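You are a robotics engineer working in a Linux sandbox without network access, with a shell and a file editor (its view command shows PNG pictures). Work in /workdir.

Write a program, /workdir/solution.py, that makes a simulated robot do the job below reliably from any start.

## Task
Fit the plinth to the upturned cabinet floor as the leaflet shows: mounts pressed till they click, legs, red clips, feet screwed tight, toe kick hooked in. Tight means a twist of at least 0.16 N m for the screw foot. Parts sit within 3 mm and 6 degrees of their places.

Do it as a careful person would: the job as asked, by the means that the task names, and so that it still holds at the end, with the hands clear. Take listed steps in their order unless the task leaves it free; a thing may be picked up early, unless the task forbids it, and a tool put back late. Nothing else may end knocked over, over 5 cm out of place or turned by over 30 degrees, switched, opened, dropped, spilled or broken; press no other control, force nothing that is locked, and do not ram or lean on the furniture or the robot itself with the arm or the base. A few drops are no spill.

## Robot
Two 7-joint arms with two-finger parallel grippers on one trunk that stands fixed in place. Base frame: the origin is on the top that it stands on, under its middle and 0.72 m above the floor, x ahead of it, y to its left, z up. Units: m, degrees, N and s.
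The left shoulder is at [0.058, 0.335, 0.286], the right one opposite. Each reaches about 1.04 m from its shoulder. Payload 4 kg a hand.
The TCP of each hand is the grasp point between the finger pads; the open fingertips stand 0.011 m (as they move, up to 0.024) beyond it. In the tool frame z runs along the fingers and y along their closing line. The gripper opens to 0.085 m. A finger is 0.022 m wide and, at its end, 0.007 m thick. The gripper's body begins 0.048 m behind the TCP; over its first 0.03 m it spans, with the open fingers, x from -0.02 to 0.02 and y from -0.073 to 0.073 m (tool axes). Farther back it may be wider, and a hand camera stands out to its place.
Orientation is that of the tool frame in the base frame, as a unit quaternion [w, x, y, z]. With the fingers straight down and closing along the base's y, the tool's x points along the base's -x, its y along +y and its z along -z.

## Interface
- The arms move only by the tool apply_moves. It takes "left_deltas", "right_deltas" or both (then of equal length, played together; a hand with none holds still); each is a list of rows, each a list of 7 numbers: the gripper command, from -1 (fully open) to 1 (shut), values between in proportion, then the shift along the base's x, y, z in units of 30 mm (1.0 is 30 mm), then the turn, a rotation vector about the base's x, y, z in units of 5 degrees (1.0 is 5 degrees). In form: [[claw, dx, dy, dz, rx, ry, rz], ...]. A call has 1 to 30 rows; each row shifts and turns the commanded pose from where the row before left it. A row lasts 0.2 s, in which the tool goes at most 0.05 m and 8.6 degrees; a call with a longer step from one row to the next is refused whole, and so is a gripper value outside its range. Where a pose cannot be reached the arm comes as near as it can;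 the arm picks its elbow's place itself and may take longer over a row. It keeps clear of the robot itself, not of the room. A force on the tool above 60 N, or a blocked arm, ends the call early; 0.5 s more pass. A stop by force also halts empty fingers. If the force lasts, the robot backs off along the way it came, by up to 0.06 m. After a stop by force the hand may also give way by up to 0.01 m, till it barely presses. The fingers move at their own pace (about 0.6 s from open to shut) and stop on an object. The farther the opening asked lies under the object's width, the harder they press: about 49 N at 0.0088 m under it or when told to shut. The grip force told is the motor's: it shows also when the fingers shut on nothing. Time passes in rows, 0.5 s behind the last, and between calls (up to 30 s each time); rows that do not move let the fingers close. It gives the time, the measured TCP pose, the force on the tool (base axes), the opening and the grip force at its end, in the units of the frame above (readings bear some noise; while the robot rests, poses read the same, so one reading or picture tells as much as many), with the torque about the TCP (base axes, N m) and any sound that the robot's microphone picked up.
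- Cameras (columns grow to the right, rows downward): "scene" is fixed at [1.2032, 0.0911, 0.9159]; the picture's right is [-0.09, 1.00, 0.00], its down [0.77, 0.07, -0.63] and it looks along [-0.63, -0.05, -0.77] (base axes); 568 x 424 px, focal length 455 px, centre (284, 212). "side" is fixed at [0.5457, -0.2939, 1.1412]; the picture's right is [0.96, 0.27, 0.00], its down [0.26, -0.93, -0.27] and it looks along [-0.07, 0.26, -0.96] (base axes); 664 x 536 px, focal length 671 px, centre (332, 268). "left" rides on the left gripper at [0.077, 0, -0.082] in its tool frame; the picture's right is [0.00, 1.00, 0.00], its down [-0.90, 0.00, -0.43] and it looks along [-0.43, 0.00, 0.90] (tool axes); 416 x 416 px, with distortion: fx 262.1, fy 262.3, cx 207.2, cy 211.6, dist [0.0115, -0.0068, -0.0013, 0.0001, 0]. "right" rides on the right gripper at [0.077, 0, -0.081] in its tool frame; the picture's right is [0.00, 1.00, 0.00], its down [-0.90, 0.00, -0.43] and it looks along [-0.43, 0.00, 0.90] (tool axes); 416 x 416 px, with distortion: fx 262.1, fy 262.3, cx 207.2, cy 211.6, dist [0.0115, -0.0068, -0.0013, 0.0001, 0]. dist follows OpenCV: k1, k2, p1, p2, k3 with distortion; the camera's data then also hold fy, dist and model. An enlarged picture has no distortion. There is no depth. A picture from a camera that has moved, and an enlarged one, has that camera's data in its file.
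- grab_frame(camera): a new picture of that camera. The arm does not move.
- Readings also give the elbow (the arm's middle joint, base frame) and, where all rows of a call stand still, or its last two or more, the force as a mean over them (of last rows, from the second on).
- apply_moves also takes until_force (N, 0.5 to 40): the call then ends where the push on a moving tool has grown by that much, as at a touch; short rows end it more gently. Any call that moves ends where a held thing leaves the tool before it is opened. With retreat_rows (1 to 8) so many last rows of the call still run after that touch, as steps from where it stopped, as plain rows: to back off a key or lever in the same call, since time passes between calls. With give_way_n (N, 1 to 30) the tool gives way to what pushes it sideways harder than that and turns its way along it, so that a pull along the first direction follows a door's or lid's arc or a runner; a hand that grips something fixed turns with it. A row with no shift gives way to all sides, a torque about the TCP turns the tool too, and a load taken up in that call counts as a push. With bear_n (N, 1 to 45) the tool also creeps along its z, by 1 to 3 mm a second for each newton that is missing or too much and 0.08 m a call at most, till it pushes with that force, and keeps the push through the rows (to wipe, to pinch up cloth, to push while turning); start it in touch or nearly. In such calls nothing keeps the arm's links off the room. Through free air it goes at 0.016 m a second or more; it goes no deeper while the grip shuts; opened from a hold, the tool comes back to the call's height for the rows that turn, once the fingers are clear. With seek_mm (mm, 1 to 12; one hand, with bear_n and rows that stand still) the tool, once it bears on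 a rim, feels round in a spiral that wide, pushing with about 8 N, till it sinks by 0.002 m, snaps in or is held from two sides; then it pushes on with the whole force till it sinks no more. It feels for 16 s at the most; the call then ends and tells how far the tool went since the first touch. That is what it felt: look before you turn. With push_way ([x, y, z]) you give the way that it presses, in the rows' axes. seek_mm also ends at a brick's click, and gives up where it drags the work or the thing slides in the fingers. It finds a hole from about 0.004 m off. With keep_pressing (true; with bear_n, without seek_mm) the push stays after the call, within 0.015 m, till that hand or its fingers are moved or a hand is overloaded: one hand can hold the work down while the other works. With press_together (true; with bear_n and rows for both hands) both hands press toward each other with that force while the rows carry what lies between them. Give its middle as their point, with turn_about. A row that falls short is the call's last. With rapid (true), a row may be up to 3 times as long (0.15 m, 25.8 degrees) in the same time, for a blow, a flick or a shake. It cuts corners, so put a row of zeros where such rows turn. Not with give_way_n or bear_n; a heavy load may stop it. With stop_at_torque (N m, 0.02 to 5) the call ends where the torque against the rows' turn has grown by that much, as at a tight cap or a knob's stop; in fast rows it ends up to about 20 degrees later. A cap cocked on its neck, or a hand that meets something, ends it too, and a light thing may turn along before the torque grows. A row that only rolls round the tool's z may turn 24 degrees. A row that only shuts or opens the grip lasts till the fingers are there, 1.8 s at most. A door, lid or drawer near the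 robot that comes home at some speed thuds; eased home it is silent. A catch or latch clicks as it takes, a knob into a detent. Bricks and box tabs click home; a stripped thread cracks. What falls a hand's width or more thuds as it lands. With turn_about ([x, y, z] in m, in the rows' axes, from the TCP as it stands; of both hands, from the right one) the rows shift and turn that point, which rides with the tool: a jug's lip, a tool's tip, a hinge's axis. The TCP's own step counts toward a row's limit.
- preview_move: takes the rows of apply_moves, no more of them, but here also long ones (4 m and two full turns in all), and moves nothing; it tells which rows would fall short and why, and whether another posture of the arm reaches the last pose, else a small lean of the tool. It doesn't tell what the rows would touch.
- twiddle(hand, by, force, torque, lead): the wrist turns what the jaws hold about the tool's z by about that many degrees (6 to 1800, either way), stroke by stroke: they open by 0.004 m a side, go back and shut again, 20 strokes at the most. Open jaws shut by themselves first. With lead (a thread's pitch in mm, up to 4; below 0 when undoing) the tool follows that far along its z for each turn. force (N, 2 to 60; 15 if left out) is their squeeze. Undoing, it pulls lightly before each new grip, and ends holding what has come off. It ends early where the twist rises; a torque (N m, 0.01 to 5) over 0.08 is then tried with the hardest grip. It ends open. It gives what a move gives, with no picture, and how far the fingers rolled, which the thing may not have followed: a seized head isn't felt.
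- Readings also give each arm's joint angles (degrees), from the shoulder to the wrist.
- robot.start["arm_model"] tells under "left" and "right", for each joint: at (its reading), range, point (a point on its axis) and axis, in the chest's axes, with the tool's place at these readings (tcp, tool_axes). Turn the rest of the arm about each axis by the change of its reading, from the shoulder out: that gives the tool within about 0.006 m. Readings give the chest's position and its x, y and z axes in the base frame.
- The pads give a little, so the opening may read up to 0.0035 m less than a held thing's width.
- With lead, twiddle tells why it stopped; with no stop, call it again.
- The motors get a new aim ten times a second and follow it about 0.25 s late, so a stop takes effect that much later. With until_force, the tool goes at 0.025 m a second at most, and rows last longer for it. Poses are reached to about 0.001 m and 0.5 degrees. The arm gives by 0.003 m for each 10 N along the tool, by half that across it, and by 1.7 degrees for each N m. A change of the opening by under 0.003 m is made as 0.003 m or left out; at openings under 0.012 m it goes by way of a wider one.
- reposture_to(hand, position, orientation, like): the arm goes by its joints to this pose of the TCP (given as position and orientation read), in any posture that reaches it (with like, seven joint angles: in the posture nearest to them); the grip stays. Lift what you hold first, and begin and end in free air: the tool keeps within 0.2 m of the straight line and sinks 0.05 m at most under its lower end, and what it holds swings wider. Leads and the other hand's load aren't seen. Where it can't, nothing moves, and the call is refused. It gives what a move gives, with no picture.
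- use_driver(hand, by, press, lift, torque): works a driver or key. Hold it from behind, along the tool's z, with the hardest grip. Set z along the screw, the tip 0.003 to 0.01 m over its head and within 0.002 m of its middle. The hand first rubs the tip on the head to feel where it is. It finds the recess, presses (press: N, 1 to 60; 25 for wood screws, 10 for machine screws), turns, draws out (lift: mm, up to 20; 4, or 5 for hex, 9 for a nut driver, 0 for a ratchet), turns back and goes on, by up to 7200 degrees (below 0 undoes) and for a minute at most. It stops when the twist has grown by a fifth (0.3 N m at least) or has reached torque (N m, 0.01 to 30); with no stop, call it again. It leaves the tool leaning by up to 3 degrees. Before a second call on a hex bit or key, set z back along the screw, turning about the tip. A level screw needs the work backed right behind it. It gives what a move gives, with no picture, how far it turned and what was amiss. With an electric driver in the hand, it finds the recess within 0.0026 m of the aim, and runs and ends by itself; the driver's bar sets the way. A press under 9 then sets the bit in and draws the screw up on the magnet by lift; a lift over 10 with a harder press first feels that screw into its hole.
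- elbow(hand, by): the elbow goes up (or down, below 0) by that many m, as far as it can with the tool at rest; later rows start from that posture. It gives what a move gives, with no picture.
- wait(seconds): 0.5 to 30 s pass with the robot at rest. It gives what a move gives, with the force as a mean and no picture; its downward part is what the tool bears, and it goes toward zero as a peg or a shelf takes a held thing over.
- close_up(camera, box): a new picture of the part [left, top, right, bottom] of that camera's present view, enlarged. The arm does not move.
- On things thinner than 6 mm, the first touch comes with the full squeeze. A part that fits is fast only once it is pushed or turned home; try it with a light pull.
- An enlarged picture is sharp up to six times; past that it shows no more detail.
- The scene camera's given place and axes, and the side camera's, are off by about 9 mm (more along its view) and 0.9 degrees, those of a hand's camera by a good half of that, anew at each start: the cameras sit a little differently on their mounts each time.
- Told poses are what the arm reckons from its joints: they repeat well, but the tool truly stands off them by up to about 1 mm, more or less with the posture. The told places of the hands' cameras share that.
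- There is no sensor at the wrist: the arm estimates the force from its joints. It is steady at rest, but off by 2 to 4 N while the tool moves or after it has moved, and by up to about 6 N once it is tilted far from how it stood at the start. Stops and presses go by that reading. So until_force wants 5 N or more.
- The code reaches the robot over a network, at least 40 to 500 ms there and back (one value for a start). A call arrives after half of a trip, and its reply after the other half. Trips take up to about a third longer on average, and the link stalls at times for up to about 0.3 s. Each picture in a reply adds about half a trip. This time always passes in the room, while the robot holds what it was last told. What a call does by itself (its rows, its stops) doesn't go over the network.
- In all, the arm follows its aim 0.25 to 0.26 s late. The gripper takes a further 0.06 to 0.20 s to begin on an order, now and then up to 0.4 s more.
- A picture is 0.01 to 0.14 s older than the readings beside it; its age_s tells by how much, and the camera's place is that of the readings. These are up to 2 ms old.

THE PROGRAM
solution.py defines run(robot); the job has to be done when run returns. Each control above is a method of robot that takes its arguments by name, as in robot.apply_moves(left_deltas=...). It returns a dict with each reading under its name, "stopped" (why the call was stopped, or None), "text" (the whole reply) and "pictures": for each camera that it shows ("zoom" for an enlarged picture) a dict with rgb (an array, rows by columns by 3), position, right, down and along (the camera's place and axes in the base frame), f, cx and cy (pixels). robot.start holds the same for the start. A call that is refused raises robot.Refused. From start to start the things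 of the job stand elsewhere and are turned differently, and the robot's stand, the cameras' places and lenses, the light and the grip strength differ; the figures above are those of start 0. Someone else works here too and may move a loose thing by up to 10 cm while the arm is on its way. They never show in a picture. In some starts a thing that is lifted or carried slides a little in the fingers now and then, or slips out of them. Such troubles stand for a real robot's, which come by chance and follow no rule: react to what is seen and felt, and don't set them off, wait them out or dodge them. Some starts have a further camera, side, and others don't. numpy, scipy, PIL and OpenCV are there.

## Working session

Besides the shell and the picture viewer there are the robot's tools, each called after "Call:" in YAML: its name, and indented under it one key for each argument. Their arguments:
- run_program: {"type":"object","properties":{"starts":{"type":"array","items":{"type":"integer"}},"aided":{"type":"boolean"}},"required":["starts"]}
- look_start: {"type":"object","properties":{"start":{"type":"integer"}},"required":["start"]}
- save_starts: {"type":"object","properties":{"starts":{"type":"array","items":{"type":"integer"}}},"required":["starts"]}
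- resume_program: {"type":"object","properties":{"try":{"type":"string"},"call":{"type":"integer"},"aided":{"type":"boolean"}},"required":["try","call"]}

Start 0 reads:
time_s: 0.0
left_position: [0.534, 0.2676, 0.2612]
left_orientation: [0.001, 0.0, 1.0, 0.0]
left_wrist_force: [0.0, 0.0, 0.0]
left_torque: [0.0, 0.0, 0.0]
left_grip_width: 0.0851
left_grip_force: 0.0
left_joint angles: [-25.7, 36.9, -59.0, 81.3, 31.6, 79.3, 146.1]
left_elbow: [0.28, 0.445, 0.626]
right_position: [0.499, -0.3355, 0.2447]
right_orientation: [0.001, 0.0, 1.0, 0.0]
right_wrist_force: [0.0, 0.0, 0.0]
right_torque: [0.0, 0.0, 0.0]
right_grip_width: 0.0851
right_grip_force: 0.2
right_joint angles: [-44.4, 49.7, -87.6, 91.0, 49.9, 87.5, 135.2]
right_elbow: [0.2782, -0.56, 0.5629]
chest position: [-0.0001, -0.0, 0.2859]
chest axes: [[1.0, 0.0, 0.0], [0.0, 1.0, 0.0], [0.0, 0.0, 1.0]]
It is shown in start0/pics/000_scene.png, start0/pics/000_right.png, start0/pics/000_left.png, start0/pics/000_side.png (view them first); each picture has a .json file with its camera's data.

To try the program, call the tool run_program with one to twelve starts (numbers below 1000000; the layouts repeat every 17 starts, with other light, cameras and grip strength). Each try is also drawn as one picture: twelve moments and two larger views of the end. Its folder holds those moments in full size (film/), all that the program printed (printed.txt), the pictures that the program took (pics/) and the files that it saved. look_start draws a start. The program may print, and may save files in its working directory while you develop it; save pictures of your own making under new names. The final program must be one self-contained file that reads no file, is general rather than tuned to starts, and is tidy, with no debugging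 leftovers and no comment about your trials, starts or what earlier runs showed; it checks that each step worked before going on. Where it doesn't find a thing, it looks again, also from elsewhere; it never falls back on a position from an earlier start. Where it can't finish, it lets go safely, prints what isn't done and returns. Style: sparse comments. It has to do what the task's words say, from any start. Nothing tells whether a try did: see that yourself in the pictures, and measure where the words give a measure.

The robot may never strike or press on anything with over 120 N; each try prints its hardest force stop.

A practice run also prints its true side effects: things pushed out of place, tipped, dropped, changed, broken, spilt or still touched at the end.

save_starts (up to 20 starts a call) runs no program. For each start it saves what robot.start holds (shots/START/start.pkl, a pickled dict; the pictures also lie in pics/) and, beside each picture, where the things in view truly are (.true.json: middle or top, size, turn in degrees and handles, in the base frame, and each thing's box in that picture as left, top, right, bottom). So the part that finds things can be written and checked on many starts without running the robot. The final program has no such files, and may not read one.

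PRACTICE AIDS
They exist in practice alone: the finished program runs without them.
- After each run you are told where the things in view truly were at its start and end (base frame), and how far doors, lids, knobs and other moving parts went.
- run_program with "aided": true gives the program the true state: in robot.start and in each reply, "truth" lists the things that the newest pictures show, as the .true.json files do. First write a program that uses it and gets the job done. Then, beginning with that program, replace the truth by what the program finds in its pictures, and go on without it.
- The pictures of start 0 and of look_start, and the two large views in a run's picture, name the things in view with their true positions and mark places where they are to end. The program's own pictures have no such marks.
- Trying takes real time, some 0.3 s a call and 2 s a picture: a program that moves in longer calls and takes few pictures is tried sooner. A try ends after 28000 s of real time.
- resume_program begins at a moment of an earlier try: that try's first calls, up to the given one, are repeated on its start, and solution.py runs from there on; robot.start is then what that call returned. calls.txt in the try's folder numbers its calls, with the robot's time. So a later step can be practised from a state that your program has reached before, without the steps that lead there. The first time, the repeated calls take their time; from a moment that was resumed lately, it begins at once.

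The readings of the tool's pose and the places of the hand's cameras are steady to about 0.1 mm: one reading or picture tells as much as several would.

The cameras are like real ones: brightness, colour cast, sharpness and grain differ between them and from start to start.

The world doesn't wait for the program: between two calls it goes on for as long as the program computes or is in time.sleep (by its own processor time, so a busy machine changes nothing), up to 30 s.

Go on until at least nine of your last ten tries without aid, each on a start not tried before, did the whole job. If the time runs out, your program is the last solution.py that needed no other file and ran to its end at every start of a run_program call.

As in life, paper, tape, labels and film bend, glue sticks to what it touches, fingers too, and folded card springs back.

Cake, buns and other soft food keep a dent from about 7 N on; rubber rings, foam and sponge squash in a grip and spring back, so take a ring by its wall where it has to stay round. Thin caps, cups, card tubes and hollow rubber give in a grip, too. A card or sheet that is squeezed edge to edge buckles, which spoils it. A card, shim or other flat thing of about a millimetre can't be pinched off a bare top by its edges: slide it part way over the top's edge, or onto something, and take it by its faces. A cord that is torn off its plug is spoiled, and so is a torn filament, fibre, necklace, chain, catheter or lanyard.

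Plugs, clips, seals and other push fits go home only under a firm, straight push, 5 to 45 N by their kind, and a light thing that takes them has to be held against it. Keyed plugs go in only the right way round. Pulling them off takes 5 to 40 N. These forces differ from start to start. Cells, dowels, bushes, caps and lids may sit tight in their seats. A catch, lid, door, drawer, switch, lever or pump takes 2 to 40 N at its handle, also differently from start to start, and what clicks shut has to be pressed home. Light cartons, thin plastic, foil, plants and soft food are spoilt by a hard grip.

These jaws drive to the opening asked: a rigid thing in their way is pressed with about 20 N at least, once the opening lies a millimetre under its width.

```bash
cd /workdir; ls -laR . | head -60; nproc; free -g; python3 -c "import numpy, scipy, cv2, PIL, sys; print(sys.version, numpy.__version__, scipy.__version__, cv2.__version__, PIL.__version__)"
```

```text
.:
total 16
drwxr-xr-x  4 agent agent 4096 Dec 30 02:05 .
drwxr-xr-x 22 root  root  4096 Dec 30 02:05 ..
drwxr-xr-x  2 agent agent 4096 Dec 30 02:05 pics
drwxr-xr-x  3 agent agent 4096 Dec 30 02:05 start0

./pics:
total 8
drwxr-xr-x 2 agent agent 4096 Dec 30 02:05 .
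drwxr-xr-x 4 agent agent 4096 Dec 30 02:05 ..

./start0:
total 12
drwxr-xr-x 3 agent agent 4096 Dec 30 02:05 .
drwxr-xr-x 4 agent agent 4096 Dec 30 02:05 ..
drwxr-xr-x 2 agent agent 4096 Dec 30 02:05 pics

./start0/pics:
total 1548
drwxr-xr-x 2 agent agent   4096 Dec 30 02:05 .
drwxr-xr-x 3 agent agent   4096 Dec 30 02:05 ..
-rw-r--r-- 1 agent agent    272 Jan  1  1970 000_left.json
-rw-r--r-- 1 agent agent 290624 Jan  1  1970 000_left.png
-rw-r--r-- 1 agent agent    276 Jan  1  1970 000_right.json
-rw-r--r-- 1 agent agent 260896 Jan  1  1970 000_right.png
-rw-r--r-- 1 agent agent    197 Jan  1  1970 000_scene.json
-rw-r--r-- 1 agent agent 437602 Jan  1  1970 000_scene.png
-rw-r--r-- 1 agent agent    197 Jan  1  1970 000_side.json
-rw-r--r-- 1 agent agent 566673 Jan  1  1970 000_side.png
2
               total        used        free      shared  buff/cache   available
Mem:               3           0           3           0           0           3
Swap:              0           0           0
3.13.15 (main, Aug  5 2026, 12:25:43) [GCC 15.3.0] 2.3.5 1.16.1 4.12.0 12.3.0
```

View /workdir/start0/pics/000_scene.png

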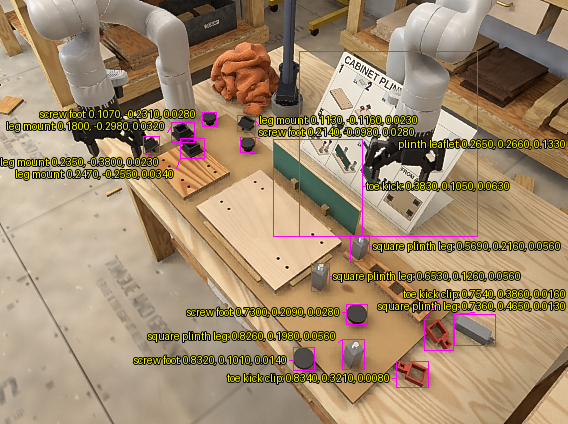

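View /workdir/start0/pics/000_side.png

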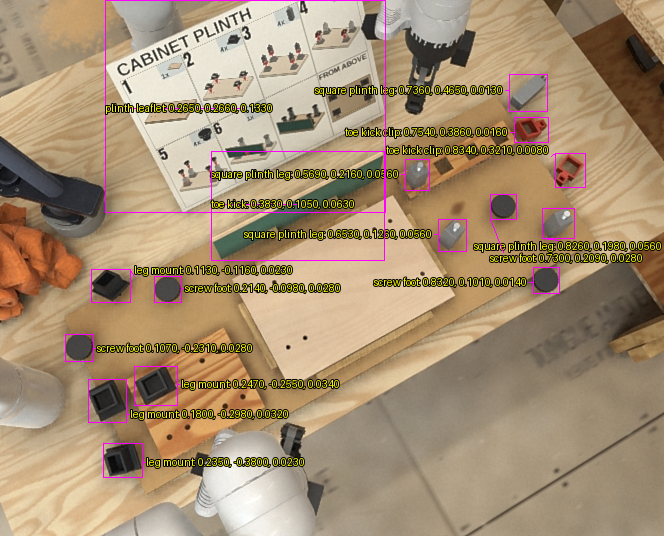

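View /workdir/start0/pics/000_left.png

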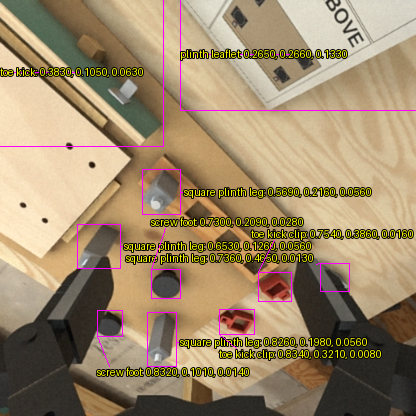

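View /workdir/start0/pics/000_right.png

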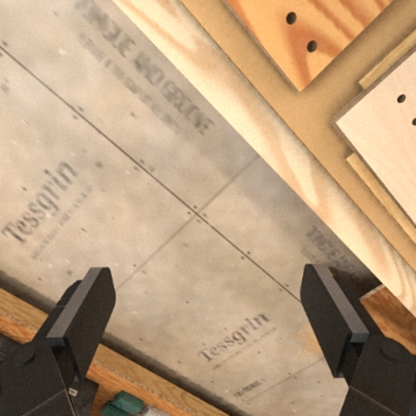

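Call:
save_starts:
  starts: [0,1,2,3,4,5,6,7,8,9,10,11,12,13,14,15,16]

```text
shots/0: start.pkl, pics/000_scene.true.json, pics/000_right.true.json, pics/000_left.true.json, pics/000_side.true.json
shots/1: start.pkl, pics/000_scene.true.json, pics/000_right.true.json, pics/000_left.true.json, pics/000_side.true.json
shots/2: start.pkl, pics/000_scene.true.json, pics/000_right.true.json, pics/000_left.true.json, pics/000_side.true.json
shots/3: start.pkl, pics/000_scene.true.json, pics/000_right.true.json, pics/000_left.true.json, pics/000_side.true.json
shots/4: start.pkl, pics/000_scene.true.json, pics/000_right.true.json, pics/000_left.true.json, pics/000_side.true.json
shots/5: start.pkl, pics/000_scene.true.json, pics/000_right.true.json, pics/000_left.true.json, pics/000_side.true.json
shots/6: start.pkl, pics/000_scene.true.json, pics/000_right.true.json, pics/000_left.true.json, pics/000_side.true.json
shots/7: start.pkl, pics/000_scene.true.json, pics/000_right.true.json, pics/000_left.true.json, pics/000_side.true.json
shots/8: start.pkl, pics/000_scene.true.json, pics/000_right.true.json, pics/000_left.true.json, pics/000_side.true.json
shots/9: start.pkl, pics/000_scene.true.json, pics/000_right.true.json, pics/000_left.true.json, pics/000_side.true.json
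shots/10: start.pkl, pics/000_scene.true.json, pics/000_right.true.json, pics/000_left.true.json, pics/000_side.true.json
shots/11: start.pkl, pics/000_scene.true.json, pics/000_right.true.json, pics/000_left.true.json, pics/000_side.true.json
shots/12: start.pkl, pics/000_scene.true.json, pics/000_right.true.json, pics/000_left.true.json, pics/000_side.true.json
shots/13: start.pkl, pics/000_scene.true.json, pics/000_right.true.json, pics/000_left.true.json, pics/000_side.true.json
shots/14: start.pkl, pics/000_scene.true.json, pics/000_right.true.json, pics/000_left.true.json, pics/000_side.true.json
shots/15: start.pkl, pics/000_scene.true.json, pics/000_right.true.json, pics/000_left.true.json, pics/000_side.true.json
start 16: the simulator could not run this start; take another
```

```bash
cd /workdir; cat start0/pics/*.json; ls -R shots | head -40
```

```text
{"position": [0.458, 0.267, 0.3427], "right": [0.0011, 1.0, 0.0014], "down": [0.9022, -0.0016, 0.4314], "along": [0.4314, 0.0007, -0.9022], "f": 262.1, "cx": 207.2, "cy": 211.6, "fy": 262.3, "dist": [0.0115, -0.0068, -0.0013, 0.0001, 0], "model": "radial", "age_s": 0.034}{"position": [0.4209, -0.3357, 0.3257], "right": [0.0012, 1.0, 0.0005], "down": [0.9016, -0.0014, 0.4326], "along": [0.4326, -0.0001, -0.9016], "f": 262.1, "cx": 207.2, "cy": 211.6, "fy": 262.3, "dist": [0.0115, -0.0068, -0.0013, 0.0001, 0], "model": "radial", "age_s": 0.027}{"position": [1.2032, 0.0911, 0.9159], "right": [-0.0857, 0.9963, 0.0], "down": [0.7712, 0.0663, -0.6332], "along": [-0.6308, -0.0542, -0.774], "f": 455.0, "cx": 284.0, "cy": 212.0, "age_s": 0.025}{"position": [0.5457, -0.2939, 1.1412], "right": [0.9622, 0.2722, 0.0], "down": [0.262, -0.9262, -0.2712], "along": [-0.0738, 0.2609, -0.9625], "f": 671.2, "cx": 332.0, "cy":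 268.0, "age_s": 0.051}shots:
0
1
10
11
12
13
14
15
2
3
4
5
6
7
8
9

shots/0:
pics
start.pkl

shots/0/pics:
000_left.json
000_left.png
000_left.true.json
000_right.json
000_right.png
000_right.true.json
000_scene.json
000_scene.png
000_scene.true.json
000_side.json
000_side.png
000_side.true.json

shots/1:
pics
start.pkl
```

```bash
cd /workdir; cat shots/0/pics/000_scene.true.json; echo; python3 -c "
import pickle
d=pickle.load(open('shots/0/start.pkl','rb'))
for k,v in d.items():
    if k=='pictures':
        for c,p in v.items(): print(c,{a:(b if a!='rgb' else b.shape) for a,b in p.items()})
    else: print(k,v)
"
```

```text
{"time_s": 0.0, "things": [{"name": "square plinth leg", "centre": [0.569, 0.216, 0.056], "size": [0.026, 0.026, 0.083], "yaw": 45.0, "tilt": 0, "foot_top_z": [0.014, 0.097], "box": [350, 235, 369, 261]}, {"name": "square plinth leg", "centre": [0.736, 0.465, 0.013], "size": [0.026, 0.026, 0.083], "yaw": 59.0, "tilt": 90, "foot_top_z": [0.0, 0.026], "box": [454, 314, 495, 345]}, {"name": "square plinth leg", "centre": [0.826, 0.198, 0.056], "size": [0.026, 0.026, 0.083], "yaw": 126.0, "tilt": 0, "foot_top_z": [0.014, 0.097], "box": [342, 339, 364, 369]}, {"name": "square plinth leg", "centre": [0.653, 0.126, 0.056], "size": [0.026, 0.026, 0.083], "yaw": 151.0, "tilt": 0, "foot_top_z": [0.014, 0.097], "box": [311, 263, 329, 291]}, {"name": "toe kick clip", "centre": [0.834, 0.321, 0.008], "size": [0.036, 0.057, 0.016], "yaw": -22.0, "tilt": 0, "foot_top_z": [0.0, 0.016], "box": [396, 361, 428, 387]}, {"name": "toe kick clip", "centre": [0.754, 0.386, 0.016], "size": [0.036, 0.057, 0.016], "yaw": 130.0, "tilt": 17, "foot_top_z": [0.0, 0.032], "box": [424, 319, 453, 350]}, {"name": "toe kick", "centre": [0.383, 0.105, 0.063], "size": [0.32, 0.026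, 0.098], "yaw": 45.0, "tilt": 0, "foot_top_z": [0.014, 0.112], "box": [273, 139, 362, 236]}, {"name": "leg mount", "centre": [0.18, -0.298, 0.032], "size": [0.056, 0.044, 0.036], "yaw": 133.0, "tilt": 0, "foot_top_z": [0.014, 0.05], "box": [171, 122, 194, 142]}, {"name": "leg mount", "centre": [0.235, -0.38, 0.023], "size": [0.056, 0.044, 0.036], "yaw": -154.0, "tilt": 31, "foot_top_z": [-0.01, 0.057], "box": [143, 136, 159, 153]}, {"name": "leg mount", "centre": [0.247, -0.255, 0.034], "size": [0.056, 0.044, 0.036], "yaw": 45.0, "tilt": 0, "foot_top_z": [0.016, 0.052], "box": [180, 138, 204, 158]}, {"name": "leg mount", "centre": [0.113, -0.116, 0.023], "size": [0.056, 0.044, 0.036], "yaw": 169.0, "tilt": 31, "foot_top_z": [-0.01, 0.057], "box": [237, 115, 255, 131]}, {"name": "screw foot", "centre": [0.107, -0.231, 0.028], "size": [0.043, 0.043, 0.028], "yaw": 160.0, "tilt": 0, "foot_top_z": [0.014, 0.042], "box": [202, 112, 216, 126]}, {"name": "screw foot", "centre": [0.214, -0.098, 0.028], "size": [0.043, 0.043, 0.028], "yaw": 173.0, "tilt": 0, "foot_top_z": [0.014, 0.042], "box": [240, 137, 255, 152]}, {"name": "screw foot", "centre": [0.73, 0.209, 0.028], "size": [0.043, 0.043, 0.028], "yaw": 102.0, "tilt": 0, "foot_top_z": [0.014, 0.042], "box": [346, 304, 367, 324]}, {"name": "screw foot", "centre": [0.832, 0.101, 0.014], "size": [0.043, 0.043, 0.028], "yaw": -74.0, "tilt": 0, "foot_top_z": [0.0, 0.028], "box": [293, 347, 314, 370]}, {"name": "plinth leaflet", "centre": [0.265, 0.266, 0.133], "size": [0.42, 0.193, 0.265], "yaw": 44.0, "tilt": 0, "foot_top_z": [0.0, 0.265], "box": [299, 51, 477, 236]}]}
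stopped None
text time_s: 0.0
left_position: [0.534, 0.2676, 0.2612]
left_orientation: [0.001, 0.0, 1.0, 0.0]
left_wrist_force: [0.0, 0.0, 0.0]
left_torque: [0.0, 0.0, 0.0]
left_grip_width: 0.0851
left_grip_force: 0.0
left_joint angles: [-25.7, 36.9, -59.0, 81.3, 31.6, 79.3, 146.1]
left_elbow: [0.28, 0.445, 0.626]
right_position: [0.499, -0.3355, 0.2447]
right_orientation: [0.001, 0.0, 1.0, 0.0]
right_wrist_force: [0.0, 0.0, 0.0]
right_torque: [0.0, 0.0, 0.0]
right_grip_width: 0.0851
right_grip_force: 0.2
right_joint angles: [-44.4, 49.7, -87.6, 91.0, 49.9, 87.5, 135.2]
right_elbow: [0.2782, -0.56, 0.5629]
chest position: [-0.0001, -0.0, 0.2859]
chest axes: [[1.0, 0.0, 0.0], [0.0, 1.0, 0.0], [0.0, 0.0, 1.0]]
time_s 0.0
left_position [0.534, 0.2676, 0.2612]
left_orientation [0.001, 0.0, 1.0, 0.0]
left_wrist_force [0.0, 0.0, 0.0]
left_torque [0.0, 0.0, 0.0]
left_grip_width 0.0851
left_grip_force 0.0
left_joint angles [-25.7, 36.9, -59.0, 81.3, 31.6, 79.3, 146.1]
left_elbow [0.28, 0.445, 0.626]
right_position [0.499, -0.3355, 0.2447]
right_orientation [0.001, 0.0, 1.0, 0.0]
right_wrist_force [0.0, 0.0, 0.0]
right_torque [0.0, 0.0, 0.0]
right_grip_width 0.0851
right_grip_force 0.2
right_joint angles [-44.4, 49.7, -87.6, 91.0, 49.9, 87.5, 135.2]
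right_elbow [0.2782, -0.56, 0.5629]
chest position [-0.0001, -0.0, 0.2859]
chest axes [[1.0, 0.0, 0.0], [0.0, 1.0, 0.0], [0.0, 0.0, 1.0]]
scene {'position': array([1.2032, 0.0911, 0.9159]), 'right': array([-0.0857,  0.9963,  0.    ]), 'down': array([ 0.7712,  0.0663, -0.6332]), 'along': array([-0.6308, -0.0542, -0.774 ]), 'f': 455.0, 'cx': 284.0, 'cy': 212.0, 'age_s': 0.025, 'rgb': (424, 568, 3)}
right {'position': array([ 0.4209, -0.3357,  0.3257]), 'right': array([1.2e-03, 1.0e+00, 5.0e-04]), 'down': array([ 0.9016, -0.0014,  0.4326]), 'along': array([ 4.326e-01, -1.000e-04, -9.016e-01]), 'f': 262.1, 'cx': 207.2, 'cy': 211.6, 'fy': 262.3, 'dist': array([ 0.0115, -0.0068, -0.0013,  0.0001,  0.    ]), 'model': 'radial', 'age_s': 0.027, 'rgb': (416, 416, 3)}
left {'position': array([0.458 , 0.267 , 0.3427]), 'right': array([0.0011, 1.    , 0.0014]), 'down': array([ 0.9022, -0.0016,  0.4314]), 'along': array([ 4.314e-01,  7.000e-04, -9.022e-01]), 'f': 262.1, 'cx': 207.2, 'cy': 211.6, 'fy': 262.3, 'dist': array([ 0.0115, -0.0068, -0.0013,  0.0001,  0.    ]), 'model': 'radial', 'age_s': 0.034, 'rgb': (416, 416, 3)}
side {'position': array([ 0.5457, -0.2939,  1.1412]), 'right': array([0.9622, 0.2722, 0.    ]), 'down': array([ 0.262 , -0.9262, -0.2712]), 'along': array([-0.0738,  0.2609, -0.9625]), 'f': 671.2, 'cx': 332.0, 'cy': 268.0, 'age_s': 0.051, 'rgb': (536, 664, 3)}
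arm_model {'left': {'at': [-25.65, 36.89, -59.02, 81.31, 31.62, 79.32, 146.09], 'range': [[-175.0, 175.0], [-126.0, 126.0], [-175.0, 175.0], [2.0, 145.0], [-175.0, 175.0], [-117.0, 117.0], [-175.0, 175.0]], 'point': [[0.06, 0.33, -0.1283], [0.0577, 0.3348, 0.0], [0.1688, 0.3953, 0.1683], [0.2801, 0.4451, 0.3398], [0.4475, 0.3259, 0.3046], [0.5338, 0.2677, 0.2851], [0.5339, 0.2676, 0.1176]], 'axis': [[0.0, 0.0, -1.0], [-0.4329, 0.9014, 0.0], [0.5411, 0.2599, 0.7998], [0.3952, 0.7609, -0.5147], [0.8155, -0.5485, -0.1846], [0.5582, 0.8297, 0.0007], [0.001, 0.0002, -1.0]], 'slides': [False, False, False, False, False, False, False], 'tcp': [0.534, 0.2676, -0.0244], 'tool_axes': [[-1.0, 0.0004, -0.001], [0.0004, 1.0, 0.0002], [0.001, 0.0002, -1.0]]}, 'right': {'at': [-44.39, 49.74, -87.6, 90.96, 49.87, 87.48, 135.17], 'range': [[-175.0, 175.0], [-126.0, 126.0], [-175.0, 175.0], [2.0, 145.0], [-175.0, 175.0], [-117.0, 117.0], [-175.0, 175.0]], 'point': [[0.06, -0.33, -0.1283], [0.0562, -0.3338, 0.0], [0.1665, -0.4507, 0.136], [0.2785, -0.56, 0.2768], [0.4235, -0.4102, 0.2727], [0.4985, -0.3355, 0.2682], [0.4988, -0.3355, 0.1008]], 'axis': [[0.0, 0.0, 1.0], [0.6995, 0.7146, 0.0], [-0.5454, 0.5339, -0.6462], [-0.4321, 0.4816, 0.7625], [-0.709, -0.7039, 0.0428], [-0.7046, 0.7096, -0.0022], [-0.0023, 0.0007, 1.0]], 'slides': [False, False, False, False, False, False, False], 'tcp': [0.4991, -0.3356, -0.0413], 'tool_axes': [[-1.0, 0.0005, -0.0023], [0.0005, 1.0, -0.0007], [0.0023, -0.0007, -1.0]]}}
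```

```bash
cd /workdir; mkdir -p v; python3 -c "
from PIL import Image
import os
for g in range(4):
    W=Image.new('RGB',(568*2,424*2))
    for i in range(4):
        s=g*4+i
        im=Image.open(f'shots/{s}/pics/000_scene.png'); print(s,im.size,os.listdir(f'shots/{s}/pics').count('000_side.png'))
        W.paste(im,((i%2)*568,(i//2)*424))
    W.save(f'v/scene{g}.png')
"
```

```text
0 (568, 424) 1
1 (568, 424) 1
2 (568, 424) 1
3 (568, 424) 1
4 (568, 424) 1
5 (568, 424) 1
6 (568, 424) 1
7 (568, 424) 1
8 (568, 424) 1
9 (568, 424) 1
10 (568, 424) 1
11 (568, 424) 1
12 (568, 424) 1
13 (568, 424) 1
14 (568, 424) 1
15 (568, 424) 1
```

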